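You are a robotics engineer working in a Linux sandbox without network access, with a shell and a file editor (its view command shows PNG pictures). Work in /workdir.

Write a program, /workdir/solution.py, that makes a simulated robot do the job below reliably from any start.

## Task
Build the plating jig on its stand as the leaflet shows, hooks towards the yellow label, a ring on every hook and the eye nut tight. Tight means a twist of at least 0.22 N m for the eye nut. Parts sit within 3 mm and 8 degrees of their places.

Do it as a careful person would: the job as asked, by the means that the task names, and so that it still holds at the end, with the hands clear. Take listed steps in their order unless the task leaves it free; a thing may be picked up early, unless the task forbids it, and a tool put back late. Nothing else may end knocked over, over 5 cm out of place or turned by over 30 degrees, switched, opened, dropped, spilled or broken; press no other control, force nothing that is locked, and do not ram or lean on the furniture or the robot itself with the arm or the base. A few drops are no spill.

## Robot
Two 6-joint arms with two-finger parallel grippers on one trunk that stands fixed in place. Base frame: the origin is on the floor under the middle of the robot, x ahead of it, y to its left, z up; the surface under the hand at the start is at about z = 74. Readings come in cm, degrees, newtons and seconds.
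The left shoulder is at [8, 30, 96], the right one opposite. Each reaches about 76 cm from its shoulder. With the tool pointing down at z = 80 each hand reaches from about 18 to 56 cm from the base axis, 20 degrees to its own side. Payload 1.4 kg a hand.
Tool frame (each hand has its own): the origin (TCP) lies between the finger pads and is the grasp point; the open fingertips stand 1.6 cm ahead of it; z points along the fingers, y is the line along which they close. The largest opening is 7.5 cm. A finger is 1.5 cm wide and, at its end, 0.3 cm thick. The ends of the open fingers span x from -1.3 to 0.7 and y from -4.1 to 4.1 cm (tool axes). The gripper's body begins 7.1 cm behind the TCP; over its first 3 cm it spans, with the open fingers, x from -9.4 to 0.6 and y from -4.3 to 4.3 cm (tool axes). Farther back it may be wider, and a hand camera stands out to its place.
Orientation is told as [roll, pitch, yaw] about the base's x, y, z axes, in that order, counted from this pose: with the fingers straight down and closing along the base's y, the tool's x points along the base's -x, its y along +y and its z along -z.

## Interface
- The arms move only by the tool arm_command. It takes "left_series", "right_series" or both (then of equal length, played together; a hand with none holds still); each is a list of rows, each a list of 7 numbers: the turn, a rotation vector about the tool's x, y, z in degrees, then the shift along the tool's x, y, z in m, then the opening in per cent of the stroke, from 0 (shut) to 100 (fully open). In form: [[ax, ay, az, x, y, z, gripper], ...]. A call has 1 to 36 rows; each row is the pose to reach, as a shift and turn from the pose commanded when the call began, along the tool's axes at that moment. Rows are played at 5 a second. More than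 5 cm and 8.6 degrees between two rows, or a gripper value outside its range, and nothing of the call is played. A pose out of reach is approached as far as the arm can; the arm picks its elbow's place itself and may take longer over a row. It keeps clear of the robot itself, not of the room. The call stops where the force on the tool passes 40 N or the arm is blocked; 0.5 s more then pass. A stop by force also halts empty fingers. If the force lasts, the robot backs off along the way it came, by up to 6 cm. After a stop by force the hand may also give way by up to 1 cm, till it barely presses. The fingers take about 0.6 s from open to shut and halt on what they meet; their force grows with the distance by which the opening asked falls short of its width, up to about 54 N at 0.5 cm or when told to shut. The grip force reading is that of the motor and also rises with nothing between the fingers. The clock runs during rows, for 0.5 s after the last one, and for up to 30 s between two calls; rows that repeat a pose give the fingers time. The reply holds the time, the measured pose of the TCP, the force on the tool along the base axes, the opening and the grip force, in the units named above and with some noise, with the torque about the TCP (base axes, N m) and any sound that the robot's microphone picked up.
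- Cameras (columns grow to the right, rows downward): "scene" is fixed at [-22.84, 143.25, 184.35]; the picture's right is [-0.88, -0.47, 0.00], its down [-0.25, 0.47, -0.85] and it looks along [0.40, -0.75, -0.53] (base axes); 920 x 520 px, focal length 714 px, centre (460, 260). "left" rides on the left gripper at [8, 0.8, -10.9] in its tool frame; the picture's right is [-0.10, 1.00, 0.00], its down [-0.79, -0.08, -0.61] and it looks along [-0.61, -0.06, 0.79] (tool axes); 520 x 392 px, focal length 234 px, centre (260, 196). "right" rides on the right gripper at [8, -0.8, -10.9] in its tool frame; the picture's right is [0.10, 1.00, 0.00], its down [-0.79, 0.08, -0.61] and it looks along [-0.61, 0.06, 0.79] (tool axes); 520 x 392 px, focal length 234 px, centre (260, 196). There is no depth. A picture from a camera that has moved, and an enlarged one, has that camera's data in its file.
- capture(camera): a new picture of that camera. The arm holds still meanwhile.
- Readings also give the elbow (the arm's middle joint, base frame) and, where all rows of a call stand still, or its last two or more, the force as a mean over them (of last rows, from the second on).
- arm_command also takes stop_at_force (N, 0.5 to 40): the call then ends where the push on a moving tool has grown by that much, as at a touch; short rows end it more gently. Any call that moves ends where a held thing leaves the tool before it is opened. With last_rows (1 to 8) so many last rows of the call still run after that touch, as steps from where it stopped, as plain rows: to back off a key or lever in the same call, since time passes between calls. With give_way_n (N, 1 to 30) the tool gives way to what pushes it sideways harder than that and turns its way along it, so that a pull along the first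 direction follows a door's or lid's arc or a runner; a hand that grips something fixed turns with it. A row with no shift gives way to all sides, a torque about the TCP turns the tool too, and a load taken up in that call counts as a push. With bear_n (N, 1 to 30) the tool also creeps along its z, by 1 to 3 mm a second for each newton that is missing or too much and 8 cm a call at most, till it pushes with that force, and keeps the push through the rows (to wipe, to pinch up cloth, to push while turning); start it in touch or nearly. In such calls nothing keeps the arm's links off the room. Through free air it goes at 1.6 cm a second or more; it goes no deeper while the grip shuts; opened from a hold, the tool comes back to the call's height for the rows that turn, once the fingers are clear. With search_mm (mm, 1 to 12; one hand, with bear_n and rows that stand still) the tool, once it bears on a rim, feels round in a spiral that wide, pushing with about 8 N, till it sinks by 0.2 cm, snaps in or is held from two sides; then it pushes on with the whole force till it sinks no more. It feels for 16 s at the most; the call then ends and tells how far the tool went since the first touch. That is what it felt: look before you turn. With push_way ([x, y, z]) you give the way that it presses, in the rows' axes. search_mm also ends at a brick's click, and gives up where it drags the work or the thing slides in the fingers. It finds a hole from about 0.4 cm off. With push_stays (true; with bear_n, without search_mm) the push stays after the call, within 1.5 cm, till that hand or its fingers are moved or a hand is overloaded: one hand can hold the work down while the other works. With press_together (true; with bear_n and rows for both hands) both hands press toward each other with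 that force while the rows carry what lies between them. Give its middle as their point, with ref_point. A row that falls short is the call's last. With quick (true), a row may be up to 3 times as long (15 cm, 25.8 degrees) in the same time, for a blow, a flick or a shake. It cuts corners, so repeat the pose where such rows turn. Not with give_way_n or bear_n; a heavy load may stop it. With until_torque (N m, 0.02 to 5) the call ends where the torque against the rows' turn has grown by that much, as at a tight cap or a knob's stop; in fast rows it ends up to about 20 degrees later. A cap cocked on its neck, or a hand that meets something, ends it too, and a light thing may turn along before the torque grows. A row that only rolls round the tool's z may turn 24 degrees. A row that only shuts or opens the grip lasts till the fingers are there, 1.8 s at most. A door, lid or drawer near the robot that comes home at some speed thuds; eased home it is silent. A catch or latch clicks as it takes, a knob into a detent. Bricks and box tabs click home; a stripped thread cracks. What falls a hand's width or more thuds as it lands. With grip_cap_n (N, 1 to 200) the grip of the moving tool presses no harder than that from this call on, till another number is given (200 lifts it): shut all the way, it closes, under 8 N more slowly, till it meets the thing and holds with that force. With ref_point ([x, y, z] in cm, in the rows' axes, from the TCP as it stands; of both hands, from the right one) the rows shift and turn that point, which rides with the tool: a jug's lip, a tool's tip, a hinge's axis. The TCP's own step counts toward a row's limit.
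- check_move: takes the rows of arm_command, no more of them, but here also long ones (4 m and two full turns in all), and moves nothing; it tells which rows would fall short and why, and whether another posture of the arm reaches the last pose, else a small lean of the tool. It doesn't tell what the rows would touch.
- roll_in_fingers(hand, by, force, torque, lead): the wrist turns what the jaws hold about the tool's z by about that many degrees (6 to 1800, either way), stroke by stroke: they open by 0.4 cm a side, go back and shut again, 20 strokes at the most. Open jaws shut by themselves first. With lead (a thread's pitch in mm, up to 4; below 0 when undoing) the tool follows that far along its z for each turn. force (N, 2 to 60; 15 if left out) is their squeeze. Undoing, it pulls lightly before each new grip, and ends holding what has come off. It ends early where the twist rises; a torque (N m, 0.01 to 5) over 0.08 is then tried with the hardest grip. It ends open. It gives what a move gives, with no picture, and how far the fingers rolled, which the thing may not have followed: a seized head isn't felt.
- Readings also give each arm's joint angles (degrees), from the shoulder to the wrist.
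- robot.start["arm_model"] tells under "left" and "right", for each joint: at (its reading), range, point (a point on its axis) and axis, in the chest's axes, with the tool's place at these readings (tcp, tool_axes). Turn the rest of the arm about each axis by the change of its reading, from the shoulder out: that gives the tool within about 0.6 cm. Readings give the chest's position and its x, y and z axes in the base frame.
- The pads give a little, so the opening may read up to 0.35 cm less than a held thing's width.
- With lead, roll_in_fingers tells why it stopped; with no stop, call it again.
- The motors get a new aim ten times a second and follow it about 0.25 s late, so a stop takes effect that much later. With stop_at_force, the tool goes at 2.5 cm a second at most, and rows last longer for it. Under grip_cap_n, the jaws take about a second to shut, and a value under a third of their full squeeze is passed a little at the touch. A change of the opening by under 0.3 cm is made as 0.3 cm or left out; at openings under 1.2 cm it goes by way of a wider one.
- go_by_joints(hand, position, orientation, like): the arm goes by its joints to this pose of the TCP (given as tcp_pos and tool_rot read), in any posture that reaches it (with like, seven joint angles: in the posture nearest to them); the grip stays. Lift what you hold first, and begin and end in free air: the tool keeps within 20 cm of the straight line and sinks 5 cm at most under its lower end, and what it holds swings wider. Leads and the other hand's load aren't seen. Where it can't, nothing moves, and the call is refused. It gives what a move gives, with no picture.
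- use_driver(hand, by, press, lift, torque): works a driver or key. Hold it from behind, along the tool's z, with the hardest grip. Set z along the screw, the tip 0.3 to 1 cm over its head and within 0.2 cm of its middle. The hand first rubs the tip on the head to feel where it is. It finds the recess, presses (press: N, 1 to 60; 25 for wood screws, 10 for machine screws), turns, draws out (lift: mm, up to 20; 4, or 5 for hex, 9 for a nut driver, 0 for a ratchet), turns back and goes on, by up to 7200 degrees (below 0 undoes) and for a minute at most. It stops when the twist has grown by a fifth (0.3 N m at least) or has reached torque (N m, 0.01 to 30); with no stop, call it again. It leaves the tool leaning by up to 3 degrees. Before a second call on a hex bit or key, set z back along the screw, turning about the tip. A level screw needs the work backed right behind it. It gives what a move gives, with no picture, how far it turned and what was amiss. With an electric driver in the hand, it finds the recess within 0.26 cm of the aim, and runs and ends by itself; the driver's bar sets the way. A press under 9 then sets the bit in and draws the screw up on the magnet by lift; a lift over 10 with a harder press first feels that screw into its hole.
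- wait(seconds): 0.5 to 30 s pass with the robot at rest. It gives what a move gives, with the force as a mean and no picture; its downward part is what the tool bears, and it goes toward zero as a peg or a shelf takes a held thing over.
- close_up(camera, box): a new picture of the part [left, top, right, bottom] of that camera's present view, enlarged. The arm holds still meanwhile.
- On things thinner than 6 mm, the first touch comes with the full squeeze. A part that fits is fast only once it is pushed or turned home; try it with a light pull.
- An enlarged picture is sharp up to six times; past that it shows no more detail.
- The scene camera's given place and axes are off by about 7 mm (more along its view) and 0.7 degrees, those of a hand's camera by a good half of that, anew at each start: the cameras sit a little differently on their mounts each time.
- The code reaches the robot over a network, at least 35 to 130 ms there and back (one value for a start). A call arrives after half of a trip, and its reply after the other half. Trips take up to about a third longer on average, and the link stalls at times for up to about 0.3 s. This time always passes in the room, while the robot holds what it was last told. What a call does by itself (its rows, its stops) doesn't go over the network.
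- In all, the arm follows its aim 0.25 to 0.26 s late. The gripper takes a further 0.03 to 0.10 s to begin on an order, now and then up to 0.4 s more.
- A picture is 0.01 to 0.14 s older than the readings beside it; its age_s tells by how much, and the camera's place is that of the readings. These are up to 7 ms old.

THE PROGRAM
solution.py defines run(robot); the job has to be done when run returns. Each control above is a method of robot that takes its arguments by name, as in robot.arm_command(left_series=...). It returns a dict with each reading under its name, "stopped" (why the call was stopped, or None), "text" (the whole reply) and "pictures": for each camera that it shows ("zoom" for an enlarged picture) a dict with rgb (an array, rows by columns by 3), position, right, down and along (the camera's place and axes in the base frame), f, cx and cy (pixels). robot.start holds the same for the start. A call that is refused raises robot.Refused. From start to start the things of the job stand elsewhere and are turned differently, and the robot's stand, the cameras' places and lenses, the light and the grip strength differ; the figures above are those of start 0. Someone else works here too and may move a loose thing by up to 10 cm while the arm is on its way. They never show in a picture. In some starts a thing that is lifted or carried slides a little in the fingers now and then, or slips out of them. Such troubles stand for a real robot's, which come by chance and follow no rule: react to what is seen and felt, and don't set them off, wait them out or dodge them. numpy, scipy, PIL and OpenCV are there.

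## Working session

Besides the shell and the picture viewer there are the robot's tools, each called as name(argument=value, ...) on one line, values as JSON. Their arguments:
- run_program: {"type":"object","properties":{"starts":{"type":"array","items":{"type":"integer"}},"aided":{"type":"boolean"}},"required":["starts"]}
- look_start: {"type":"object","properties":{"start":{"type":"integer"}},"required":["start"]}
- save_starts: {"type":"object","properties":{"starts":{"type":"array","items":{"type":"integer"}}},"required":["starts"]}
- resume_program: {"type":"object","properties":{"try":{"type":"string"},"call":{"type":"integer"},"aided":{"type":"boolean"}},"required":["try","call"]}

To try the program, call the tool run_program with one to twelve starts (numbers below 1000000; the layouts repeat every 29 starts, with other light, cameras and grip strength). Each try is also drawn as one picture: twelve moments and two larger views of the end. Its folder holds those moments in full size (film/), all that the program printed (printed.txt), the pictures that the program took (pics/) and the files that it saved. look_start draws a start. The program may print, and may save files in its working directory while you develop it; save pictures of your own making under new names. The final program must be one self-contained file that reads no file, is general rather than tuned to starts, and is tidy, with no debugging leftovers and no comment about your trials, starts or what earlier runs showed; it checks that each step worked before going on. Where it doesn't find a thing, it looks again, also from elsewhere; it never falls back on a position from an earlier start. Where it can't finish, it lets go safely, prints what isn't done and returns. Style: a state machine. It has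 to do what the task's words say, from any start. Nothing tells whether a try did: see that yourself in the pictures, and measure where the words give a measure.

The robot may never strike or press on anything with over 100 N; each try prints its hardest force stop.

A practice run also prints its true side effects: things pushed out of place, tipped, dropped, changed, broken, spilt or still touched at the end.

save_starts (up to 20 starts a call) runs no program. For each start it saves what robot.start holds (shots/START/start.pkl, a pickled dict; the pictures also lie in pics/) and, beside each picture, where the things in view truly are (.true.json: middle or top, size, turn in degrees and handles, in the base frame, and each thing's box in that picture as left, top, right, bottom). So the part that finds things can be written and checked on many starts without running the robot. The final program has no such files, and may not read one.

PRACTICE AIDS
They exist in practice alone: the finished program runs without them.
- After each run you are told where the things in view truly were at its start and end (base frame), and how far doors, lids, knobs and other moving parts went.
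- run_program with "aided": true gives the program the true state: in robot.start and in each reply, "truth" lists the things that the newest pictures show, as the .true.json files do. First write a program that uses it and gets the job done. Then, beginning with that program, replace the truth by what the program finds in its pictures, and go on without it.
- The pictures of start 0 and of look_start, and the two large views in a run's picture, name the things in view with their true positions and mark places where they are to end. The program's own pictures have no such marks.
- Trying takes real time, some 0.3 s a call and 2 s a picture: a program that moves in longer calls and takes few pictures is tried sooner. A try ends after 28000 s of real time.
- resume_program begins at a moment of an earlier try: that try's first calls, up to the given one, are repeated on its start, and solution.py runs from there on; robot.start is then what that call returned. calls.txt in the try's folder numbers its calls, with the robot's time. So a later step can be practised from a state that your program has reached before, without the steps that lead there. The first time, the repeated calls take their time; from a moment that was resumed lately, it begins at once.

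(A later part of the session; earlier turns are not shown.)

```bash
cd /workdir; sed -n 350,700p src/g_job.py
```

```text
        stages = [(berth.entry - 3.4, 0.12, 0.7)] * int(berth.entry > 3.5)
        stages += [(rise, 0.35, 1.5) for rise in berth.way[2:-1, 2, 3]] + [(0, 0.3, 0.4)]
        for stage in stages:
            if not self.lower(*stage):
                break
        return self.release

    def on_post(self, rise):
        """The tool's pose when the part is so high above its berth."""
        return self.plan.berth.base() @ shift(z=rise) @ self.goal @ inverse(self.plan.thing.T)

    def lower(self, rise, pace, tolerance):
        """Lowers the part and says whether it got there; where it catches, stirs it with more and more pressure.

        A part that jams below the post's shoulder is held loosely, so that it can straighten itself.
        """
        hand, T = self.plan.hand, self.on_post(rise)
        hand.line(T, pace, free=False)
        if hand.miss(T)[2] > tolerance and self.past_shoulder():
            hand.grip(0, 2, LOOSE_SQUEEZE)
            hand.line(T, 0.1, free=False)
        for radius, press in ((0.15, 0.7), (0.25, 1.5), (0.35, 2.0), (0.2, 4.0)):
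            if hand.miss(T)[2] > tolerance:
                hand.stir_round(T, radius, press)
        if hand.miss(T)[2] > tolerance and not self.past_shoulder():
            raise Trouble(f"the {self.plan.thing.kind} does not go down the post")
        return hand.miss(T)[2] <= tolerance

    def past_shoulder(self):
        return self.plan.hand.miss(self.on_post(self.plan.berth.entry - 3.0))[2] < 0

    def watch_hook(self, whole_bar=False):
        """Looks at bar and ring, first from the front; says for each look whether they showed."""
        _, ring, _, _, berth = self.plan
        bar, seen = berth.anchor, []
        points = np.vstack([ring.corners(), carry(berth.place(), ring.shape.corners)])
        for hand in self.watchers(points, (-40, 40), (8, 40), 12):
            if whole_bar:
                self.bench.look(hand, [bar.parent, bar], bar.corners())
            seen.append(self.bench.look(hand, [bar, ring], points, 2.5))
        return np.array(seen, bool)

    def way_over_hook(self):
        """The way in, but with the hook aimed at the middle of what the fingers leave open of the ring."""
        way, ring = self.way_in(), self.plan.thing
        outward = unit(self.goal[:3, :3] @ (carry(inverse(ring.T), (0, 0, 1.2)) * [0, 1, 1]))
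        return shift(*np.outer([0.3, 0.3, 0.3, 0.15, 0], self.plan.berth.base()[:3, :3] @ outward).T) @ way

    def hang(self):
        """Slips the ring over its hook and looks whether it is round it."""
        hand, ring, _, _, berth = self.plan
        bar = berth.anchor
        bar.stir(0.8)
        for share in (0.2, 0.7, 0.7):
            held = ring.T
            ring.stir(share)
            if not self.watch_hook(whole_bar=True).any(0).all():
                raise Trouble(f"the {ring.kind} does not show before its hook")
            if apart(held, ring.T)[0] < 0.5:
                break
        way = self.way_over_hook()
        self.bench.make_room(hand, way)
        self.escape = [way[0]]
        hand.line(way[1], 0.15)
        hand.settle(way[1], -1.2 * berth.base()[:3, 0], np.array([0.5, 0.25, 0.25]))
        self.escape = [way[2], way[0]]
        hand.trace(np.concatenate([between(hand.pose(), way[2]), between(way[2], way[3])]), 0.1, free=False)
        bar.stir(0.8)
        ring.stir(0.4)
        seen = self.watch_hook().any(0).all()
        x, y, z = (inverse(berth.base() @ berth.dip) @ ring.world())[:3, 3]
        if not seen or x < -0.65 or math.hypot(y, z) > 1.2:
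            raise Trouble(f"the {ring.kind} did not go over its hook")
        return self.seat

    def unhook(self):
        """A ring that hung askew has been gripped again; this takes it off its hook, to hang it anew."""
        hand, ring, _, _, berth = self.plan
        berth.thing, self.goal = None, pose((inverse(berth.base()) @ ring.world())[:3, :3], berth.rest[:3, 3])
        self.escape = list(self.way_over_hook()[[3, 2, 0]])
        self.back_out(0.12)
        ring.stir(1.0)
        self.bench.look(hand, [ring])
        return self.bring

    def seat(self):
        way = self.way_over_hook()
        self.escape = list(way[[3, 2, 0]])
        self.plan.hand.line(way[-1], 0.1, free=False)
        return self.release

    def set_down(self):
        self.plan.thing.stir(0.15)
        self.bench.look(self.plan.hand, [self.plan.thing])
        self.plan.hand.line(self.way_in()[-1], 0.2, free=False)
        return self.release

    def put_aside(self):
        """Sets the held part on a free spot of the table, to take it anew."""
        berth = self.planner.aside(self.plan.hand)
        if berth is None:
            raise Trouble(f"there is no room for the {self.plan.thing.kind}")
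        self.plan, self.troubles = self.plan._replace(berth=berth), self.troubles + 1
        return self.bring

    def release(self):
        hand, thing, _, hold, berth = self.plan
        hand.load, self.escape = None, [hand.pose() @ shift(z=-STAND_OFF)]
        thing.put(berth.anchor, berth.rest, berth.slack)
        hand.grip(hold.width + LET_GO, 3)
        self.back_out()
        return self.check_ring if thing.support() == "bar" else self.check

    def check(self):
        hand, thing, _, _, berth = self.plan
        if not (self.bench.look_at(hand, thing) or self.seek(thing)):
            thing.lose(thing.world())
            raise Trouble(f"the {thing.kind} does not show where it was put")
        if berth.anchor is None:
            thing.tries["moved"] += 1
        else:
            self.fill(berth, thing)
        return self.choose

    def check_ring(self):
        """A ring counts as hung when it shows from the front."""
        _, ring, _, _, berth = self.plan
        berth.anchor.stir(0.4)
        self.fill(berth, ring)
        self.to_review = sorted((each for each in self.berths if each.anchor is berth.anchor),
                                key=lambda each: each.rest[1, 3])
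        if not (self.watch_hook()[:-1, 1].any() or self.seek(ring)):
            ring.lose(ring.world())
            raise Trouble(f"the {ring.kind} is not on its hook")
        return self.choose

    def review(self):
        """Looks at a ring of a full bar from one side, in doubt from both; if it hangs askew, it is hung anew."""
        bench, berth, seen = self.bench, self.to_review.pop(), False
        ring, self.plan, self.troubles = berth.thing, None, 0
        if ring is None or ring.lost:
            return self.choose
        ring.put(berth.anchor, berth.rest, berth.slack)
        ring.stir(1.0)
        berth.anchor.stir(0.4)
        for hand in bench.nearer_first(berth.base()[1, 3]):
            if (not seen or slant(ring) > ASKEW - 2) and bench.go_and_see(
                    hand, ring.corners(), (20, 32), (10, 38), np.array([-13, 13]) - 45 * hand.sign,
                    [berth.anchor, ring], alone=True):
                seen = bench.look_at(hand, ring) or seen
        if not (seen or self.seek(ring)):
            ring.lose(ring.world())
        elif slant(ring) > ASKEW and ring.tries["askew"] < 2:
            ring.tries["askew"] += 1
            self.to_review.append(berth)
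            self.plan = self.planner.direct([ring], [berth])
        return self.choose if self.plan is None else self.reach

    def fill(self, berth, thing):
        """Books a part as placed; a bar brings four hooks. The nut counts only once it is tight."""
        if thing.kind != "nut":
            berth.thing, self.troubles, self.searches, self.inspected = thing, 0, 0, False
            self.planner.failures = []
        if thing.kind == "bar":
            kind = RING_KINDS[sum(each.kind == "bar" and each.thing is not None for each in self.berths) - 1]
            after = self.berths.index(berth) + 1
            self.berths[after:after] = [HookBerth(kind, thing, place) for place in HOOK_PLACES]

    def inspect(self):
        """Looks once more at every ring, as later steps may have knocked one off."""
        hooks = [berth for berth in self.berths if berth.kind in RING_KINDS and berth.thing is not None]
        for berth in sorted(hooks, key=lambda berth: berth.rest[1, 3]):
            ring, sought = berth.thing, berth.thing.lost
            ring.put(berth.anchor, berth.rest, berth.slack)
            berth.anchor.stir(0.4)
            if not self.seek(ring):
                ring.lose(ring.world())
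                ring.sought = sought
        self.inspected = True
        return self.choose

    # ------------------------------------------------------------ the nut

    def round_stud(self, T, degrees):
        """Poses that carry T clockwise round the stud, sinking with the thread."""
        base, angles = self.plan.berth.base(), np.linspace(0, degrees, int(abs(degrees) / 3) + 1)
        return base @ shift(z=-THREAD_LEAD * angles / 360) @ turn("z", -angles) @ inverse(base) @ T

    def stroke(self):
        """Where the next stroke grips the nut's eye, flat or across, and how far it can turn from there."""
        nut, (_, pitch, middle, half, _), sense = self.plan.thing, self.swing, -1 if self.undoing else 1
        unused = (half + 5 + sense * (middle - azimuth_of(nut.world()[:, 0]))) % 90
        eye = carry(self.plan.berth.base(), (0, 0, nut.T[2, 3] + EYE_CENTRE))
        T = shift(*eye) @ pointing(middle + sense * (half + 5 - unused), pitch) @ shift(z=-0.2)
        return T, sense * max(2 * half - unused, 6)

    def face_nut(self):
        """Brings an open hand before the nut on the stud."""
        self.back_out()
        nut = self.loose("nut")[0]
        self.swing = self.firm and self.planner.swing(nut, True) or self.planner.swing(nut, False)
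        if self.swing is None:
            return self.rethink
        hand = self.swing.hand
        self.plan = Plan(hand, nut, None, Hold(None, WIDE_GAPE - GAPE, 0), self.next_berths()[0])
        hand.opening = WIDE_GAPE
        self.bench.park(hand.partner)
        self.bench.travel(hand, self.stroke()[0] @ shift(z=-STAND_OFF))
        self.bench.look_at(hand, nut)
        return self.wind

    def twist(self):
        return self.plan.hand.reply[self.plan.hand.side + "_wrist_torque"][2]

    def wind(self):
        """One stroke: the open hand swings back round the nut's eye, grips it and turns it."""
        hand, nut = self.plan.hand, self.plan.thing
        hand.line(self.stroke()[0], 1.0)
        self.escape = [hand.pose() @ shift(z=-STAND_OFF)]
        nut.stir(0.4)
        if not self.bench.look_at(hand, nut):
            nut.lose(nut.world())
            raise Trouble("the nut does not show on the stud")
        T, degrees = self.stroke()
        distance, angle = apart(hand.pose(), T)
        if distance > 0.35 or angle > 5:
            hand.line(T, 0.5)
        else:
            T = shift(*-hand.miss(T)) @ hand.pose()
        if hand.grip(0, 3) < 0.3:
            raise Trouble("the nut is not between the fingers")
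        before = hand.pose()
        ran = hand.trace(self.round_stud(T, degrees), 0.55, free=False, press=1.0,
                         until_torque=0.6 if self.undoing else 0.27)
        self.book_turn(before)
        if not self.undoing and (not ran or self.twist() > np.median(self.idle_twists) + 0.12):
            return self.tighten
        self.idle_twists += [] if self.undoing else [self.twist()]
        hand.grip(WIDE_GAPE, 3)
        self.undoing, self.firm = self.undoing and self.wound > -90 and ran, False
        return self.next_stroke()

    def next_stroke(self, afresh=False):
        if self.wound > 8 * 360 or self.plan.thing.tries["firm"] > 10:
            raise Trouble("the nut does not come tight")
        return self.face_nut if afresh or self.swing.flat else self.wind

    def book_turn(self, before):
        """Moves the nut by as much as the hand has turned it."""
        hand, nut, _, _, berth = self.plan
        turned = (azimuth_of(before[:, 1]) - azimuth_of(hand.pose()[:, 1]) + 180) % 360 - 180
        nut.T = berth.rest = shift(z=-THREAD_LEAD * turned / 360) @ nut.T @ turn("z", -turned)
        self.wound += turned
        self.escape = [hand.pose() @ shift(z=-STAND_OFF)]

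    def tighten(self):
        """Turns on in small steps and reads the twist, less what the arm's own friction shows as twist.

        The eye would twist out of a grip across it, so a nut that has come firm is gripped flat for the rest.
        """
        hand, nut, _, _, berth = self.plan
        before, twists = hand.pose(), [0.0]
        regrip = hand.width > 1.5 and self.planner.swing(nut, True) is not None
        path, spare = hand.solve(self.round_stud(before, 24)[1:])
        for goal in path[np.minimum.accumulate(spare) > 0]:
            hand.steer([goal] * 3, free=False)
            twists.append(self.twist() - np.median(self.idle_twists))
            slack = len(twists) > 3 and twists[-1] < max(max(twists) - 0.07, 0.08)
            if slack or twists[-1] > (FIRM_TWIST if regrip else FULL_TWIST):
                break
        hand.line(hand.pose(), 0.3, free=False)
        self.book_turn(before)
        hand.grip(WIDE_GAPE, 3)
        self.firm = max(twists) > FIRM_TWIST
        if regrip or max(twists) < ENOUGH_TWIST - 0.01 * min(nut.tries["firm"], 5):
            nut.tries["firm"] += self.firm
            return self.next_stroke(afresh=regrip and self.firm)
        if self.wound < 540 and nut.T[2, 3] > NUT_SEAT + 0.25:
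            self.undoing, self.firm = True, False
            raise Trouble("the nut binds above its seat")
        berth.thing, self.troubles = nut, 0
        self.back_out()
        return self.choose

    # ------------------------------------------------------------ when things go wrong, and the end

    def back_out(self, pace=0.25):
        """Leaves a tight place by the poses noted on the way in."""
        while self.escape:
            try:
                self.plan.hand.line(self.escape.pop(0), pace, free=False)
            except Trouble as trouble:
                print(f"backing out: {trouble}")

    def recover(self):
        """Backs out, then goes on with the part if it is still held."""
        if not self.berths:
            return self.survey
        if self.escape and self.plan.hand.load is None:
            self.plan.hand.grip(self.plan.hold.width + GAPE, 3)
        self.back_out()
        self.bench.giver = []
        for hand in self.bench.hands:
            if hand.load is not None:
                hand.grip(0)
                self.plan = Plan(hand, hand.load, None, hand.hold, self.plan.berth)
                return self.bring if hand.hold.lifts else self.release
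        return self.choose

    def finish(self):
        """Lets go of what is still held, takes the hands clear and tells what is not done."""
        self.bench.giver = []
        for hand in self.bench.hands:
            try:
                if hand.load is not None:
                    height, hand.load = hand.load.corners()[:, 2].min() - TABLE, None
                    hand.line(shift(z=-height) @ hand.pose(), 0.2, free=False, stop_at_force=20)
                    hand.grip(hand.hold.width + GAPE, 3)
                self.bench.park(hand)
            except Trouble as trouble:
                print(f"the {hand.side} hand is not clear: {trouble}")
        left = Counter(berth.kind for berth in self.berths if berth.thing is None or berth.thing.lost)
        if not self.berths:
            print("Not done: nothing is built, as the stand or the leaflet was not found.")
        elif left:
            print("Not done:", ", ".join(f"{count} x {kind}" for kind, count in left.items()))
        else:
            print("The jig is built.")


def run(robot):
    Builder(robot).run()
```

```bash
cd /workdir; sed -n 1,270p src/e_bench.py
```

```text
# ---------------------------------------------------------------- finding things

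ON_TABLE = spread(0.7, 0.7, 0, 0, 0, 8.0)
LEVEL = spread(0, 0, 0.04, 0.15, 0.15, 0)
ANYWHERE = spread(4.0, 4.0, 0, 0, 0, 5.0)
FIXED = spread(0.4, 0.4, 0.05, 0.1, 0.1, 0.7)
IN_SLOT = spread(0.15, 0.08, 0.04, 2.0, 7.0, 0.7)
GUESSED = {"rack": spread(0.4, 0.4, 0, 0, 0, 2.5), "leaflet": spread(1.5, 3.0, 0.5, 0.5, 2.0, 5.0),
           "nut": spread(0.7, 0.7, 0, 0, 0, 24.0)}
WANTED = {"stand": 1, "leaflet": 1, "tube": 3, "bar": 3, "nut": 1, "washer": 1, "rack": 1}
LEAST_LIKENESS = {"rack": 0.15, "leaflet": 0.4, **dict.fromkeys(RING_KINDS, 0.5)}
FACING_ROBOT = ("stand", "leaflet", "rack")
PROPPED_UP = spread(0.3, 0.3, 0.4, 8.0, 8.0, 0)
TIP_ALLOWANCE = 0.5
PARKED = np.array([-30.0, -45, 120, 72, 90, 0])


def resting(kind, fallen=False):
    """Poses in which a kind of thing rests on a level at z = 0."""
    flat = [shift(z=0.21) @ turn("y", 90)]
    upright = {"tube": [shift(z=TUBE_LENGTH / 2)], "washer": [shift(z=WASHER_HEIGHT / 2)]}
    toppled = {"tube": [shift(z=1.4) @ turn("x", 90)], "nut": [shift(z=1.2) @ turn("y", 101)],
               "bar": [shift(z=HUB_HEIGHT) @ turn("x", 180), shift(z=1.4) @ turn("y", 90)]}
    poses = flat if kind in RING_KINDS else upright.get(kind, [np.eye(4)])
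    return poses + toppled.get(kind, []) if fallen else poses


def hook_evidence(view, T):
    """How clearly bare metal shows where the hooks of a bar at T would be, and not beside them."""
    points = np.array([[(x, place + aside, z) for place in HOOK_PLACES for x, z in HOOK_PROFILE[1:4]]
                       for aside in (0, -1.0, 1.0)])
    metal = lookup(view.paint_map("steel", 1), view.project(carry(T, points)))
    return np.mean(metal[0] - metal[1:].mean(0))


def unexplained(view, pixels, known):
    """Those of the pixels that look at the table's level, with no known thing in the way."""
    ground = view.on_level(pixels, TABLE)
    pixels = pixels[(ground[:, 0] > 15) & (np.linalg.norm(ground - view.eye, axis=1) < 150)]
    for shape, T in known:
        pixels = pixels[np.isinf(first_hits(view, pixels, shape, T)).all(1)]
    return pixels


class Template:
    """Points on a resting thing that show its paints, and points beside it that should not."""

    steps = (1.0, 0.6, 0.4, 0.25, 0.15, 0)

    def __init__(self, kind, rest):
        self.kind, self.rest = kind, rest
        parts = [(SHAPES[ring], T) for ring, T in RING_SLOTS[::-1]] if kind == "rack" else [(SHAPES[kind], rest)]
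        inner, paints = [], []
        for shape, T in parts:
            for points, paint in shape.pieces:
                count = 1 if paint == "mirror" else int(6 + np.ptp(points, axis=0).max())
                mix = RANDOM.dirichlet(np.full(len(points), 0.12 if count > 1 else 50), count)
                inner += list(carry(T, 0.9 * mix @ points + 0.1 * points.mean(0)))
                paints += ["steel" if paint == "mirror" else paint] * count
            if shape.wire:
                line = carry(T, shape.wire[0][::3])
                line = line[line[:, 2] > 2.6] if kind == "rack" else line
                inner, paints = inner + list(line), paints + [shape.wire[2]] * len(line)
        self.inner, self.paints = np.array(inner), np.array(paints)
        self.source = np.repeat(np.arange(len(inner)), 12)
        room = 0.4 + parts[0][0].slim
        outer = self.inner[self.source] + RANDOM.normal(size=(len(self.source), 3)) * room * [1.5, 1.5, 0.5]
        distance = np.min([shape.distance(carry(inverse(T), outer)) for shape, T in parts], 0)
        beside = RANDOM.permutation(np.flatnonzero((distance > 0.7 * room) & (outer[:, 2] > 0)))[:len(inner) + 20]
        self.outer, self.source = outer[beside], self.source[beside]

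    def likeness(self, view, places):
        """How well the picture matches at each place: x, y and yaw on the table."""
        T = shift(places[:, 0], places[:, 1], TABLE) @ turn("z", places[:, 2])
        inner, outer = view.project(carry(T, self.inner)), view.project(carry(T, self.outer))
        score = np.zeros(len(places))
        for paint in set(self.paints):
            image, own = view.paint_map(paint, 1), self.paints == paint
            weight = 0.25 if paint == "steel" and self.kind == "bar" else 1.0
            seen = (lookup(image, inner[:, own]) * view.inside(inner[:, own], 0)).mean(1)
            score += weight * (seen - lookup(image, outer[:, own[self.source]]).mean(1))
        if self.kind in FACING_ROBOT:
            return score / len(set(self.paints))
        return score * (0.4 + 0.6 * ramp(lookup(view.paint_map("table", 8), outer).mean(1), 0.1, 0.4))

    def seeds(self, view, known):
        """Places that would explain pixels of the first paint."""
        paint = self.paints[0]
        shown = view.paint_map(paint, 1) > 0.5
        if self.kind not in FACING_ROBOT:
            shown &= view.paint_map(paint, 16) < 0.7
        pixels = unexplained(view, RANDOM.permutation(np.argwhere(shown))[:6000, ::-1] + 0.5, known)
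        if len(pixels) < 5:
            return np.zeros((0, 3))
        _, cell, crowd = np.unique(pixels // 12, axis=0, return_inverse=True, return_counts=True)
        chance = (0.1 + lookup(view.paint_map("table", 16), pixels[None])[0]) / crowd[cell.ravel()] ** 0.7
        pixels = RANDOM.choice(pixels, 2500, p=chance / chance.sum())
        anchors = RANDOM.choice(self.inner[self.paints == paint], len(pixels))
        widest = {"stand": 12, "rack": 12, "leaflet": 35}.get(self.kind, 180)
        yaws = RANDOM.uniform(-widest, widest, len(pixels))
        middles = view.on_level(pixels, TABLE + anchors[:, 2:]) - carry(turn("z", yaws), anchors[:, None])[:, 0]
        return np.c_[middles[:, :2], yaws]

    def guesses(self, view, known):
        """Likely poses, best first, where no known thing shows."""
        places, sway = self.seeds(view, known), 40 / SHAPES[self.kind].radius
        for size in self.steps if len(places) else ():
            score = self.likeness(view, places) - (places[:, 0] < 15) - (places[:, 0] > 95)
            places, score, best = places[np.argsort(-score)], np.sort(score)[::-1], []
            while len(places) and len(best) < 8 and score[0] > 0.15:
                best.append(places[0])
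                far = np.linalg.norm(places[:, :2] - places[0, :2], axis=1) > 2.0
                places, score = places[far], score[far]
            if not best:
                return []
            places = np.repeat(best, 80, 0) + RANDOM.normal(size=(80 * len(best), 3)) * size * [1, 1, sway]
            if self.kind == "bar":
                places[::3, 2] += 180
            places = np.vstack([best, places])
            if size == 0:
                good = self.likeness(view, np.array(best)) > LEAST_LIKENESS.get(self.kind, 0.28)
                return [shift(x, y, TABLE) @ turn("z", yaw) @ self.rest for x, y, yaw in np.array(best)[good]]
        return []


class RingTemplate(Template):
    """A lying ring mirrors its surroundings; it is told by the sharp edges on both sides of its wire."""

    steps = (0.2, 0.12, 0.06, 0)

    def __init__(self, kind, rest):
        self.kind, self.rest, self.line = kind, rest, carry(rest, SHAPES[kind].wire[0][::3])

    def seeds(self, view, known):
        pixels = unexplained(view, block(*(np.arange(12.0, size - 12, 4) for size in view.size), (0,))[:, :2], known)
        middles = view.on_level(pixels, TABLE)[:, :2]
        yaws = range(0, 120, 12) if self.kind == "triangle ring" else [0]
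        places = [np.c_[middles, np.full(len(middles), yaw)] for yaw in yaws if len(middles)]
        return np.vstack([np.zeros((0, 3))] + [each[np.argsort(-self.likeness(view, each))[:200]] for each in places])

    def likeness(self, view, places):
        points = carry(shift(places[:, 0], places[:, 1], TABLE) @ turn("z", places[:, 2]), self.line)
        pixels, depth = view.project(points), np.maximum(view.local(points)[..., 2:], 2)
        normals = unit(np.roll(pixels, 1, 1) - np.roll(pixels, -1, 1))[..., ::-1] * [-1, 1]
        half = normals * SHAPES[self.kind].wire[1] * view.focal / depth
        return np.mean([view.inside(rim) / (1 + (view.edge_distance(rim, normals) / 2) ** 2)
                        for rim in (pixels + half, pixels - half)], (0, 2))


class LeafletTemplate(Template):
    """The leaflet is told by its foot: paper above, table before it, and no paper beside it."""

    def __init__(self, kind, rest):
        self.kind, self.rest, lean = kind, rest, turn("y", 30)
        self.inner = carry(lean, block((0,), np.linspace(-19.5, 19.5, 27), (0.6, 2.0)))
        self.paints = np.full(len(self.inner), "paper")
        self.face = carry(lean, block((0,), (-20, -10, 0, 10, 20), np.linspace(3, 29, 8)))
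        self.beside = carry(lean, block((0,), (-23, 23), np.linspace(1, 12, 6)))
        self.before = block((-1.5,), np.linspace(-19.5, 19.5, 27), (0,))

    def likeness(self, view, places):
        T = shift(places[:, 0], places[:, 1], TABLE) @ turn("z", places[:, 2])

        def shown(points, paint):
            pixels = view.project(carry(T, points))
            return lookup(view.paint_map(paint, 4), pixels) * view.inside(pixels, 0)

        foot = shown(self.inner, "paper").reshape(len(T), -1, 2).mean(2) * shown(self.before, "table")
        return foot.mean(1) + 0.4 * (shown(self.face, "paper").mean(1) - shown(self.beside, "paper").mean(1))


@lru_cache(maxsize=None)
def templates(kind, fallen):
    style = RingTemplate if kind in RING_KINDS else LeafletTemplate if kind == "leaflet" else Template
    return [style(kind, rest) for rest in resting(kind, fallen)]


class Route:
    """Seeks a free way in joint angles, with random trees that grow from both of its ends."""

    sweep = np.array([1, 1, 0.8, 0.5, 0.4, 0.25])

    def __init__(self, bench, hand, goal):
        self.bench, self.hand, self.ends = bench, hand, np.array([hand.joints, goal])
        self.room_at_ends = bench.clearance(hand, self.ends, loaded=True)

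    def advance(self, a, b, margin=1.5):
        """How far the arm gets from a straight towards b; near the ends of the way less room will do."""
        way = np.linspace(a, b, int(np.abs(b - a) @ self.sweep / 1.2) + 2)
        needed = np.minimum((self.room_at_ends - 0.15 + 0.08 * cdist(way, self.ends)).min(1), margin)
        for first in range(0, len(way), 24):
            tight = self.bench.clearance(self.hand, way[first:first + 24], loaded=True) < needed[first:first + 24]
            if tight.any():
                return way[max(first + tight.argmax() - 3, 0)]
        return b

    def targets(self, count):
        """Postures to grow towards: the tool drawn up and back from either end, and others, ever farther afield."""
        hand, share = self.hand, RANDOM.uniform(-0.2, 1.2, (count, 1)).clip(0, 1)
        joints = self.ends[0] + share * (self.ends[1] - self.ends[0])
        retreats = RANDOM.uniform((-16, -10, 0), (2, 10, 26), (count, 3)) * RANDOM.uniform(0.3, 1, (count, 1))
        joints[::2] = hand.solve(shift(*retreats.T) @ hand.frames(joints)[-1])[0][::2]
        widths = np.linspace(10, 50, count) * RANDOM.uniform(0, 1, count)
        joints = np.clip(joints + widths[:, None] * RANDOM.normal(size=(count, 6)), *(USABLE + [5, -5]).T)
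        same, spare = hand.solve(hand.frames(joints)[-1])
        joints = joints[(spare > 1) & (np.abs(same - joints).max(1) < 1) & (np.abs(joints[:, 0]) < 100)]
        return joints[self.bench.clearance(hand, joints, loaded=True) > 2.5] if len(joints) else joints

    def grow(self, tree, target):
        """Extends the nearest branch of a tree towards the target; returns the new branch."""
        branch = min(tree, key=lambda branch: np.abs(branch[-1] - target) @ self.sweep)
        tree.append(branch + [self.advance(branch[-1], target)])
        return tree[-1]

    def shortened(self, way):
        """The way backwards, with its corners cut where that leaves ample room."""
        way, short = [each for a, b in zip(way, way[1:]) for each in (a, (a + b) / 2)] + way[-1:], []
        while way:
            short.append(way.pop())
            way = way[:next((k + 1 for k, point in enumerate(way[:-2])
                             if self.advance(short[-1], point, 2.4) is point), len(way))]
        return [point for before, point, after in zip([np.inf] + short, short, short[1:] + [np.inf])
                if not np.allclose(before + after, 2 * point)]

    def find(self):
        """The waypoints after the start, or None."""
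        start, goal = self.ends
        if self.advance(start, goal) is goal:
            return self.ends[1:]
        trees = [[start]], [[goal]]
        for count, target in enumerate(self.targets(500)):
            side = count % 2
            mine = self.grow(trees[side], target)
            theirs = self.grow(trees[1 - side], mine[-1])
            if theirs[-1] is mine[-1]:
                way = mine + theirs[-2::-1]
                for _ in range(4 + side):
                    way = self.shortened(way)
                return np.array(way[1:])
        return None


class Bench:
    """The two hands, the things on the table, and looking and moving among them.

    While a ring changes hands, giver holds the true shapes of the giving arm, so that the other can come close.
    While later steps are weighed, foreseen holds the room that the finished jig will take.
    """

    def __init__(self, robot):
        self.belief, self.things, self.giver, self.edges = Belief(), [], [], None
        self.surveyed, self.foreseen = False, []
        self.hands = [Hand(robot, self.belief, side) for side in SIDES]
        self.chest = shift(*robot.start["chest position"]) @ shift(6)
        self.hands[0].partner, self.hands[1].partner = self.hands[::-1]
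        for hand in self.hands:
            view = View(hand.first_picture, hand.camera, hand.cast)
            self.learn_cast(hand, view)
            self.fit_fingers(hand, view)

    def nearer_first(self, y):
        return self.hands[::1 if y > 5 else -1]

    def all_of(self, kind):
        return [thing for thing in self.things if thing.kind == kind and not thing.lost]

    def solids(self, *left_out):
        return [(thing.shape, thing.world()) for thing in self.things if not thing.lost and thing not in left_out]
```

```bash
cd /workdir; sed -n 270,540p src/e_bench.py
```

```text
        return [(thing.shape, thing.world()) for thing in self.things if not thing.lost and thing not in left_out]

    def hiders(self, *left_out):
        return self.solids(*left_out) + [part for hand in self.hands for part in hand.parts()]

    def known(self, fallen):
        """Shapes that explain what a picture shows; a fallen part may lie on the rack or on the stand's plate."""
        stands, racks = (self.all_of(kind) * fallen for kind in ("stand", "rack"))
        return self.hiders(*stands, *racks) + [(POST, stand.world()) for stand in stands]

    # ------------------------------------------------------------ looking

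    def learn_cast(self, hand, view):
        seen, cast = colour_cast(view)
        if seen > hand.wood_seen:
            hand.wood_seen, hand.cast, view.cast, view.maps = seen, cast, cast, {}

    def fit_fingers(self, hand, view):
        shape, T = hand.parts()[0]
        fit = Fit(view, shape, T, self.solids(), self.belief.relative(hand.tool, hand.camera, T[:3, 3])[1])
        if fit.quality > 0.7 and fit.surprise < 25:
            self.belief.absorb(hand.tool, hand.camera, fit)

    def trial(self, view, thing):
        view.refresh()
        T = thing.world()
        return Fit(view, thing.shape, T, self.hiders(thing), self.belief.relative(thing, view.frame, T[:3, 3])[1])

    def fit(self, view, thing, least=0.5, fewest=14):
        """Fits a thing in a picture, with more and more of its slack if need be, and takes the best fit in.

        Returns whether that fit was good, or None if too little of the thing shows.
        """
        saved, tries, T = self.belief.covariance, [], thing.world()
        edge_on = thing.kind in RING_KINDS and thing.support() == "hand" and abs(unit(T[:3, 3] - view.eye) @ T[:3, 0]) < 0.4
        for share in (0, 1) if thing.guessed else (0, 0.3, 0.7) if edge_on else (0, 1, 2.5):
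            self.belief.covariance = saved.copy()
            thing.stir(share)
            for hand in self.hands:
                self.belief.loosen(hand.tool, hand.wobble() * 3 * share ** 2 * (view.frame is hand.camera))
            fit = self.trial(view, thing)
            merit = (fit.quality - 0.04 * share) * (fit.count >= fewest + 18 * share and fit.surprise < 20)
            tries.append((merit, fit, self.belief.covariance))
            if merit > 0.74 or fit.count < fewest / 2:
                break
        merit, fit, self.belief.covariance = max(tries, key=lambda each: each[0])
        thing.last_fit = fit
        if merit < max(least, 0.58 * (thing.kind in RING_KINDS)):
            self.belief.covariance = saved
            return False if fit.count >= fewest else None
        if thing.guessed:
            self.belief.loosen(thing, in_own_axes(ANYWHERE, pose(thing.T[:3, :3], (0, 0, 0))))
            thing.guessed = False
        self.belief.absorb(thing, view.frame, fit)
        return True

    def zoom_box(self, hand, points, margin):
        """The part of a hand's picture that holds the points with a margin in cm; None if that is all of it."""
        view = View(hand.first_picture, hand.camera, hand.cast)
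        pixels = view.project(points)
        pad = margin * view.focal / np.maximum(view.local(points)[:, 2:], 5)
        low, high = np.clip((pixels - pad).min(0), 0, view.size), np.clip((pixels + pad).max(0), 0, view.size)
        size = view.size * max(((high - low) / view.size).max(), 1 / 5)
        corner = np.clip((low + high - size) / 2, 0, view.size - size)
        return None if size[0] > 0.85 * view.size[0] else np.r_[corner, corner + size].round().astype(int).tolist()

    def look(self, hand, things, points=None, margin=1.2):
        """One enlarged picture of the things (or of these points), and for each whether it was there."""
        if points is None:
            points = np.vstack([thing.corners() for thing in things])
        view = hand.picture(self.zoom_box(hand, points, margin))
        return [self.fit(view, thing) for thing in things]

    def look_at(self, hand, thing):
        """Looks at a thing together with what it rests on; says whether it was there."""
        if isinstance(thing.parent, Thing):
            return self.look(hand, [thing.parent, thing], thing.corners(), 2.5)[1]
        return self.look(hand, [thing])[0]

    def missing(self):
        counts = dict(WANTED, **{kind: 4 for kind in RING_KINDS if self.all_of("rack")})
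        return [kind for kind, count in counts.items() if len(self.all_of(kind)) < count]

    def scan(self, hand, points, fallen):
        """A wide picture refits what is known and is searched for what is missing; rings need a closer one."""
        wide = hand.picture()
        self.learn_cast(hand, wide)
        for thing in self.all_of("stand") + self.all_of("bar") + self.all_of("tube"):
            thing.stir(0.15)
            self.fit(wide, thing, 0.7, 40)
        for kind in self.missing():
            view = hand.picture(self.zoom_box(hand, points, 9.0)) if kind in RING_KINDS else wide
            for template in templates(kind, fallen):
                view.refresh()
                guesses = template.guesses(view, self.known(fallen)) if kind in self.missing() else []
                for seen in [inverse(view.camera) @ T for T in guesses[:5]]:
                    if kind in self.missing():
                        self.try_guess(hand, view, template, hand.camera.world() @ seen, fallen)

    def try_guess(self, hand, view, template, T, fallen):
        """Accepts a guessed thing if its outline fits, also in an enlarged picture, and if it has room."""
        view.refresh()
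        kind, rest = template.kind, template.rest
        ground = T @ inverse(rest)
        levels = TABLE + np.array([0, RACK_FLOOR, PLATE_TOP, RACK_TOP] if fallen else [0])
        places = [shift(*view.on_level(view.project(ground[:3, 3]), level)) @ turn("z", azimuth_of(ground[:, 0])) @ rest
                  for level in levels]
        T = next((place for place in places if not self.crowded(kind, place)), None)
        if T is None:
            return
        propped = T is not places[0]
        doubt, slack = (in_own_axes(each + propped * PROPPED_UP, rest)
                        for each in (LEVEL + GUESSED.get(kind, ON_TABLE), ON_TABLE))
        saved, known = self.belief.snapshot(), list(self.things)
        twins = [thing for thing in self.all_of(kind) if thing.parent is None and apart(thing.world(), T)[0] < 4]
        thing = twins[0] if twins else Thing(self.belief, kind, None, T, doubt)
        thing.put(None, T, doubt, FIXED if kind in FACING_ROBOT else slack)
        thing.guessed, thing.propped = True, propped
        self.things += [] if twins else [thing]
        found = self.confirm_rack(hand, thing) if kind == "rack" else self.confirm(hand, view, thing)
        if not found or (not propped and self.crowded(kind, thing.world(), thing)):
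            self.things = known
            self.belief.restore(saved)

    def crowded(self, kind, T, *left_out):
        """Whether a thing at T would stand in another."""
        balls = np.array([[0, 0, 0.3, 0.8]]) if kind in FACING_ROBOT else load_balls(kind)
        return any((shape.distance(carry(inverse(place) @ T, balls[:, :3])) - balls[:, 3]).min() < -0.3
                   for shape, place in self.solids(*left_out))

    def confirm(self, hand, view, thing):
        view.refresh()
        T = thing.world()
        if thing.kind in FACING_ROBOT:
            return self.fit(view, thing, 0.65, 60)
        shown, whole = (len(outline(view, thing.shape, T, others, 2.0)[0]) for others in (self.hiders(thing), []))
        if shown < 0.7 * whole or view.inside(view.project(carry(T, thing.shape.corners)), 0).mean() < 0.8:
            return False
        if whole > 100 and self.trial(view, thing).quality < 0.45:
            return False
        view = hand.picture(self.zoom_box(hand, carry(T, thing.shape.corners), 1.2))
        if thing.kind == "bar":
            seen = self.trial(view, thing).pose
            lead = hook_evidence(view, seen) - hook_evidence(view, seen @ turn("z", 180))
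            if abs(lead) < 0.15:
                return False
            thing.T = T @ turn("z", 180 * (lead < 0))
        return self.fit(view, thing, 0.62)

    def confirm_rack(self, hand, rack):
        """The rack's slots look alike, so it is also fitted whole slots away from the guess."""
        view = hand.picture(self.zoom_box(hand, rack.corners(), 3.0))
        self.things += [Thing(self.belief, kind, rack, slot, IN_SLOT) for kind, slot in RING_SLOTS]
        options = []
        for T in rack.T @ shift(np.array([0, -1, 1]) * SLOT_PITCH):
            rack.T = T
            options.append((self.trial(view, rack).quality, T))
        rack.T = max(options, key=lambda option: option[0])[1]
        return view.inside(view.project(rack.corners())).mean() > 0.7 and self.fit(view, rack, 0.72, 300)

    # ------------------------------------------------------------ keeping clear

    def clearance(self, hand, joints, opening=None, left_out=(), loaded=False, alone=False):
        """Least room, up to 3 cm, round arm and hand (and load, if asked) at each set of joint angles."""
        frames = hand.frames(np.atleast_2d(joints))
        balls = hand_balls(hand.sign)
        if loaded and hand.load is not None:
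            carried = load_balls(hand.load.kind)
            balls = np.vstack([balls, np.c_[carry(hand.load.T, carried[:, :3]), carried[:, 3:]]])
        opening = np.reshape(max(hand.width, hand.opening) if opening is None else opening, (-1, 1, 1))
        centres = carry(frames[-1], balls[:, :3]) + opening / 2 * balls[:, 5:] * frames[-1][:, None, :3, 1]
        centres = np.concatenate([centres] + [carry(frames[k], part[:, :3]) for k, part in ARM_BALLS.items()], 1)
        sizes = np.vstack([balls[:, 3:5]] + [part[:, 3:5] for part in ARM_BALLS.values()]).sum(1)
        radii = np.broadcast_to(sizes, centres.shape[:2])
        room = np.minimum(centres[..., 2] - TABLE - radii + TIP_ALLOWANCE * (sizes < 0.25), 3.0)
        low, high = centres.min((0, 1)) - 9, centres.max((0, 1)) + 9
        still = self.solids(hand.load, *left_out) + [(TRUNK, self.chest)] + self.unknown_space() + self.foreseen
        for (shape, T), reach in [(each, radii) for each in still] + [(each, radii + 0.6) for each in self.giver]:
            corners = carry(T, shape.corners)
            if np.all(corners.max(0) > low) and np.all(corners.min(0) < high):
                local = carry(inverse(T), centres)
                near = (np.abs(local - shape.middle) - shape.corners[-1] + shape.middle).max(-1) < reach + room
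                if near.any():
                    room[near] = np.minimum(room[near], shape.distance(local[near]) - reach[near])
        if not (alone or self.giver):
            theirs = hand.partner.bulk()
            gaps = (cdist(centres.reshape(-1, 3), theirs[:, :3]) - theirs[:, 3]).min(1)
            room = np.minimum(room, gaps.reshape(room.shape) - radii)
        return room.min(1)

    def unknown_space(self):
        """Room that may hold tall things which have not been found yet."""
        depth = 41 if not self.all_of("stand") else 58 if not self.all_of("leaflet") else None
        fog = [] if depth is None else [(FOG, shift(depth, 0, TABLE))]
        return [] if self.surveyed else fog + [(MIST, shift(z=TABLE))]

    def make_room(self, hand, poses):
        """Parks the other hand if it is in the way at any of these tool poses."""
        joints = hand.solve(np.asarray(poses))[0]
        if np.any(self.clearance(hand, joints, loaded=True) < self.clearance(hand, joints, loaded=True, alone=True)):
            self.park(hand.partner)

    def travel(self, hand, T, insist=True):
        """Takes a hand to T through free air; if it insists, the other hand gives way."""
        goal, spare = hand.solve(T)
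        if spare < 0:
            raise Trouble("a pose is out of reach")
        path = Route(self, hand, goal).find()
        if path is None and insist and not self.giver:
            self.park(hand.partner)
            path = Route(self, hand, goal).find()
        if path is None:
            raise Trouble("there is no free way")
        for way in (path, path[-1:]):
            if not hand.follow(way, 1.0 if hand.load is None else 0.8):
                raise Trouble(f"the arm did not get there: {hand.reply['stopped'] or 'out of its reach'}")
            distance, angle = apart(hand.pose(), hand.frames(goal)[-1])
            hand.adrift |= distance > 0.6 or angle > 1.8
            if not hand.adrift:
                break

    def park(self, hand):
        if np.abs(PARKED - hand.joints).max() > 5:
            self.travel(hand, hand.frames(PARKED)[-1], insist=False)

    def go_and_see(self, hand, points, distances, elevations, azimuths=None, left_out=(), alone=False):
        """Takes a camera to the nearest free place from which the points show; says whether there is one."""
        count, target = 400, points.mean(0)
        if azimuths is None:
            azimuths = azimuth_of(target - hand.origin[:3, 3]) + np.array([-50, 50])
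        limits = np.array([azimuths, elevations, distances], float)
        azimuth, elevation, distance = RANDOM.uniform(*limits.T, (count, 3)).T
        eyes = target - (turn("z", azimuth) @ turn("y", elevation))[:, :3, 0] * distance[:, None]
        poses = shift(*eyes.T) @ pointing(azimuth, 68 - elevation) @ shift(*-hand.camera.T[:3, 3])
        blockers = self.solids(*left_out) + ([] if alone else hand.partner.parts())

        def shows(eye, shapes):
            depths = [shape.depths(carry(inverse(T), eye), (points - eye) @ T[:3, :3]).min(1) for shape, T in shapes]
            return np.mean(np.min(depths + [np.ones(len(points))], 0) > 0.97) > 0.7

        view = View(hand.first_picture, hand.camera, hand.cast)
        sight = target - view.eye
        now = *bearing(sight), np.linalg.norm(sight)
        if (np.all(np.abs(now - limits.mean(1)) < np.ptp(limits, axis=1) / 2 + 3) and view.local(target)[2] > 0
                and view.inside(view.project(points), 30).all() and shows(view.eye, blockers + hand.parts())):
            return True
        joints, spare = hand.solve(poses)
        usable = np.flatnonzero(spare > 5)
        usable = usable[np.argsort(np.abs(joints[usable] - hand.joints).max(1))][:100]
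        for k in usable[self.clearance(hand, joints[usable], alone=alone) > 2.5] if len(usable) else []:
            if shows(eyes[k], blockers):
                try:
                    if alone:
                        self.make_room(hand, [poses[k]])
                    self.travel(hand, poses[k], insist=alone)
                except Slip:
                    raise
                except Trouble as trouble:
                    print(f"going to look: {trouble}")
                    return False
                return True
        return False
```

```bash
cd /workdir; sed -n 1,240p src/c_vision.py
```

```text
# ---------------------------------------------------------------- pictures

WOOD = np.array([0.21, 0.33, 5.05])
SHARP, DIRECTIONS = ("steel", "brass", "mirror", "wood"), 16
PAINTS = {
    "green": lambda red, warm, light: ramp(-red, 0.05, 0.35),
    "yellow": lambda red, warm, light: ramp(warm - 1.5 * red, 0.25, 0.6) * ramp(red, -0.1, 0),
    "copper": lambda red, warm, light: ramp(red, 0.29, 0.43) * ramp(warm - 1.5 * red, 0.35, 0.15),
    "grey": lambda red, warm, light: ramp(warm, 0.25, 0.1) * ramp(red, -0.25, -0.12),
    "finger": lambda red, warm, light: ramp(warm, 0.3, 0.15) * ramp(light, 4.9, 4.4),
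    "paper": lambda red, warm, light: ramp(warm, 0.22, 0.12) * ramp(red, -0.12, -0.05) * ramp(light, 4.9, 5.15),
    "steel": lambda red, warm, light: ramp(warm + red, 0.6, 0.3) * ramp(red, -0.25, -0.12),
    "brass": lambda red, warm, light: ramp(warm, 0.55, 0.85),
    "table": lambda red, warm, light: ramp(abs(red - 0.22), 0.16, 0.1) * ramp(abs(warm - 0.38), 0.24, 0.16),
}


class View:
    """One picture, with the frame of its camera and the camera's colour cast."""

    def __init__(self, picture, frame, cast):
        self.rgb, self.frame, self.cast = picture["rgb"].astype(np.float32), frame, cast
        self.focal, self.centre = picture["f"], np.array([picture["cx"], picture["cy"]])
        self.size = np.array(self.rgb.shape[1::-1])
        self.maps = {}
        self.refresh()

    def refresh(self):
        self.camera = self.frame.world()
        self.eye = self.camera[:3, 3]

    def local(self, points):
        return (points - self.eye) @ self.camera[:3, :3]

    def project(self, points):
        local = self.local(points)
        return self.centre + self.focal * local[..., :2] / np.maximum(local[..., 2:], 0.5)

    def rays(self, pixels):
        flat = (pixels - self.centre) / self.focal
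        return np.concatenate([flat, np.ones(flat.shape[:-1] + (1,))], -1) @ self.camera[:3, :3].T

    def on_level(self, pixels, z):
        rays = self.rays(pixels)
        return self.eye + rays * (z - self.eye[2]) / np.minimum(rays[..., 2:], -1e-3)

    def inside(self, pixels, border=4):
        return np.all((pixels > border) & (pixels < self.size - border), -1)

    def colour(self, rgb):
        """Redness, warmth and lightness, with the camera's cast taken out."""
        r, g, b = np.moveaxis(np.log(rgb + 6), -1, 0)
        return r - g - self.cast[0], g - b - self.cast[1], (r + g + b) / 3 - self.cast[2]

    def paint_map(self, paint, blur=0):
        if (paint, blur) not in self.maps:
            if blur:
                self.maps[paint, blur] = cv2.GaussianBlur(self.paint_map(paint), (0, 0), blur / 2)
            else:
                self.maps[paint, blur] = PAINTS[paint](*self.colour(self.rgb)).astype(np.float32)
        return self.maps[paint, blur]

    def edge_maps(self):
        """Sharp edges of any colour: their strength, their direction, and the distance to them by direction."""
        if "edges" not in self.maps:
            down, right = np.gradient(cv2.GaussianBlur(np.sqrt(self.rgb + 6), (0, 0), 0.8), axis=(0, 1))
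            slope = np.sqrt((down ** 2 + right ** 2).sum(2))
            angle = np.arctan2(2 * (down * right).sum(2), (right ** 2 - down ** 2).sum(2)) / 2
            grid, across = np.dstack(np.indices(slope.shape)[::-1]) + 0.5, np.dstack([np.cos(angle), np.sin(angle)])
            beside = [[lookup(slope, grid + k * way * across) for way in (1, -1)] for k in (1, 3)]
            strength = (slope - np.mean(beside[1], 0)) / (0.025 + 0.6 * np.percentile(slope, 30))
            crest = (slope >= np.max(beside[0], 0)) & (strength > 1) & (slope > 1.3 * np.min(beside[1], 0))
            labels = cv2.connectedComponents(np.uint8(crest))[1]
            crest &= np.bincount(labels.ravel(), np.minimum(strength, 5).ravel())[labels] > 30
            distances = [cv2.distanceTransform(np.uint8(~(crest & (np.cos(2 * (angle - way)) > 0.84))), cv2.DIST_L2, 3)
                         for way in np.arange(DIRECTIONS) * math.pi / DIRECTIONS]
            self.maps["edges"] = strength, angle, np.array(distances)
        return self.maps["edges"]

    def edge_distance(self, pixels, normals):
        """Distance in pixels to the nearest sharp edge that has about this normal."""
        way = np.round(np.arctan2(normals[..., 1], normals[..., 0]) * DIRECTIONS / math.pi).astype(int) % DIRECTIONS
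        column, row = np.moveaxis(np.clip(pixels, 0, self.size - 1).astype(int), -1, 0)
        return self.edge_maps()[2][way, row, column]

    def slopes(self, points, normals, origin):
        """How the points move along their normals in the picture, per step of their thing about the origin."""
        local = self.local(points)
        gradient = np.c_[normals, -(normals * local[:, :2]).sum(1) / local[:, 2]] * self.focal / local[:, 2:]
        gradient = gradient @ self.camera[:3, :3].T
        return np.c_[gradient, np.cross(points - origin, gradient)]


def lookup(image, pixels):
    pixels = (pixels - 0.5).astype(np.float32)
    return cv2.remap(image, pixels[..., 0], pixels[..., 1], cv2.INTER_LINEAR, borderMode=cv2.BORDER_REPLICATE)


def colour_cast(view):
    """How many samples of the table's wood show, and the camera's cast that they give."""
    pixels = view.project(block(np.arange(28, 62.0), np.arange(-25, 60.0), (TABLE,)))
    pixels = pixels[view.inside(pixels)]
    if len(pixels) < 300:
        return 0, view.cast
    red, warm, light = view.colour(lookup(view.rgb, pixels[None])[0])
    wood = (red > 0.08) & (red < 0.5) & (warm > 0.15) & (warm < 0.7) & (light > 4.2)
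    if wood.sum() < 200:
        return 0, view.cast
    return wood.sum(), np.median([red[wood], warm[wood], light[wood]], 1) - WOOD + view.cast


def first_hits(view, pixels, shape, T):
    """Depth at which each pixel's ray meets each part of a shape."""
    rays, to_middle = view.rays(pixels), carry(T, shape.middle) - view.eye
    near = np.linalg.norm(np.cross(unit(rays), to_middle), axis=1) < shape.radius
    depths = np.full((len(pixels), len(shape.paints)), np.inf)
    if near.any():
        depths[near] = shape.depths((view.eye - T[:3, 3]) @ T[:3, :3], rays[near] @ T[:3, :3])
    return depths


def outline(view, shape, T, others, gap=6.0):
    """Points of a shape's outline that should show in the picture, their picture normals and their paints."""
    ends, outward, owner = shape.rim((view.eye - T[:3, 3]) @ T[:3, :3])
    ends, outward = carry(T, ends), outward @ T[:3, :3].T
    pixels = view.project(ends)
    lengths = np.linalg.norm(np.diff(np.clip(pixels, -view.size, 2 * view.size), axis=1)[:, 0], axis=1)
    enlarged = view.focal > 20 * view.local(ends[:, 0])[:, 2]
    lengths *= np.isin(shape.paints[owner], [*PAINTS, "wood"]) | (shape.paints[owner] == "mirror") & enlarged
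    counts = np.diff(np.r_[0, np.round(np.cumsum(np.minimum(lengths / gap, 120)))]).astype(int)
    which = np.repeat(np.arange(len(counts)), counts)
    share = (np.arange(len(which)) - (np.cumsum(counts) - counts)[which] + 0.5) / counts[which]
    along = ends[which, 1] - ends[which, 0]
    points = ends[which, 0] + along * share[:, None]
    shown = view.inside(view.project(points)) & (view.local(points)[:, 2] > 2)
    which, along, points = which[shown], along[shown], points[shown]
    pixels, depth, owner = view.project(points), view.local(points)[:, 2:], owner[which]
    normals = unit(view.project(points + along * 1e-3) - pixels)[:, ::-1] * [-1, 1]
    normals *= np.sign(((view.project(points + 1e-3 * outward[which]) - pixels) * normals).sum(1))[:, None]
    paints, count = shape.paints[owner], len(points)
    probes = np.vstack([pixels - 1.5 * normals, pixels + 3.0 * normals])
    clear = np.ones(count, bool)
    for index, (other, place) in enumerate([(shape, T)] + others):
        hits = first_hits(view, probes, other, place)
        if index == 0:
            hits[np.arange(count), owner] = np.inf
            hits[count + np.flatnonzero(owner < len(shape.pieces)), owner[owner < len(shape.pieces)]] = np.inf
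        alike = np.isfinite(hits[count:]) & (paints[:, None] == other.paints) & (other.paints != "wood")
        clear &= ~((np.minimum(hits[:count], hits[count:]) < depth - 0.1) | alike).any(1)
    return points[clear], normals[clear], paints[clear]


def find_edges(view, pixels, normals, paints, reach):
    """Where along each normal its paint ends, and how clearly."""
    offsets = np.arange(-reach - 4, reach + 5.0)
    line = pixels[:, None] + offsets[:, None] * normals[:, None]
    tangents = normals[:, None, ::-1] * [-1, 1]
    rgb = sum(lookup(view.rgb, line + k * tangents) for k in (-1, 0, 1)) / 3
    colour, painted = view.colour(rgb), np.zeros(rgb.shape[:2])
    for paint in set(paints):
        painted[paints == paint] = PAINTS[paint](*colour)[paints == paint]

    def mean_at(values, *places):
        return sum(values[:, k:k + 2 * reach + 1] for k in places) / len(places)

    jump = np.linalg.norm(mean_at(rgb, 3) - mean_at(rgb, 5), axis=2)
    score = (mean_at(painted, 1, 2, 3) - mean_at(painted, 5, 6, 7)) * (0.6 + 0.4 * ramp(jump, 0, 60))
    places, rows = np.arange(-reach, reach + 1), np.arange(len(pixels))
    best = np.argmax(score * (1 - 0.4 * (places / (reach + 1)) ** 2), 1)
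    near = rgb[rows[:, None], best[:, None] + np.arange(9)]
    change = np.maximum((-np.diff(near, axis=1) * (near[:, :2] - near[:, 7:]).mean(1)[:, None]).sum(2), 0)
    change[:, [0, -1]] = 0
    change = np.maximum(change - 0.3 * change.max(1, keepdims=True), 0)
    return places[best] + change @ (np.arange(8) - 3.5) / (change.sum(1) + 1e-9), score[rows, best]


def find_sharp_edges(view, pixels, normals, reach):
    """Where along each normal a sharp edge crosses it, and how clearly; for metal, which mirrors any colour."""
    strength, angle, _ = view.edge_maps()
    offsets, rows = np.arange(-reach - 1, reach + 2.0), np.arange(len(pixels))
    line, tangents = pixels[:, None] + offsets[:, None] * normals[:, None], normals[:, None, ::-1] * [-1, 1]
    facing = np.arctan2(normals[:, 1:], normals[:, :1])
    profile = sum(lookup(strength, line + k * tangents) for k in (-1.5, 0, 1.5)) / 3
    square = lookup(np.cos(2 * angle), line) * np.cos(2 * facing) + lookup(np.sin(2 * angle), line) * np.sin(2 * facing)
    before, here, after = profile[:, :-2], profile[:, 1:-1], profile[:, 2:]
    score = ramp(here, 0.3, 3.0) * ramp(square[:, 1:-1], 0.5, 0.8) * (here >= np.maximum(before, after))
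    best = np.argmax(score * (1 - 0.6 * (offsets[1:-1] / (reach + 1)) ** 2), 1)
    peak = (after - before) / np.maximum(2 * (2 * here - before - after), 1e-6)
    return offsets[best + 1] + np.clip(peak[rows, best], -0.5, 0.5), score[rows, best]


def stepped(T, step, origin):
    """T after a step in world axes about the origin."""
    R = rotation(step[3:])
    return pose(R, origin - R @ origin + step[:3]) @ T


def paint_rater(view, points, normals, paints, origin):
    """Rates steps of an outline by the paint inside it against the paint outside, or by sharp edges along it."""
    def rate(steps, scale):
        pixels = view.project(points + steps[:, None, :3] + np.cross(steps[:, None, 3:], points - origin))
        score = np.zeros(len(steps))
        for paint in set(paints):
            k = paints == paint
            if paint in SHARP:
                score += (1 / (1 + (view.edge_distance(pixels[:, k], normals[k]) / min(scale, 5)) ** 2)).sum(1)
            else:
                image = view.paint_map(paint, 2 ** int(math.log2(scale)))
                inner, outer = (lookup(image, pixels[:, k] + sign * scale * normals[k]) for sign in (-1, 1))
                score += (inner - outer).sum(1)
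        return score / len(points)
    return rate


def wire_rater(view, shape, T, others):
    """Rates steps of a shiny wire by the sharp edges along both its sides, and a little by its paint."""
    line, thickness, paint = shape.wire
    line = line @ T[:3, :3].T
    grid = block(*(np.arange(3.0, size, 6) for size in view.size), (0,))[:, :2]
    near = np.linalg.norm(np.cross(unit(view.rays(grid)), T[:3, 3] - view.eye), axis=1) < shape.radius
    nearest = np.full(len(grid), 1e3)
    for other, place in others:
        nearest[near] = np.minimum(nearest[near], first_hits(view, grid[near], other, place).min(1))
    nearest = cv2.erode(nearest.reshape(-1, len(set(grid[:, 1]))).T.astype(np.float32), np.ones((2, 2)))

    def rate(steps, scale):
        points = line @ np.swapaxes(Rotation.from_rotvec(steps[:, 3:]).as_matrix(), 1, 2) + steps[:, None, :3] + T[:3, 3]
        pixels, depth = view.project(points), view.local(points)[..., 2]
        along = np.roll(pixels, 1, 1) - np.roll(pixels, -1, 1)
        normals, half = unit(along)[..., ::-1] * [-1, 1], (thickness * view.focal / np.maximum(depth, 2))[..., None]
        weights, image, score = np.sqrt(np.linalg.norm(along, axis=2)), view.paint_map(paint, 2), 0
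        for side in (normals, -normals):
            rim = pixels + half * side
            fits = 1 / (1 + (view.edge_distance(rim, normals) / scale) ** 2)
            fits += 0.3 * (lookup(image, pixels + 0.5 * half * side) - lookup(image, rim + (1.5 + scale) * side))
            shown = view.inside(rim) & (lookup(nearest, rim / 6) > depth - 0.3)
            score += (np.where(shown, fits, 0.55) * weights).sum(1) / weights.sum(1)
        return score
```

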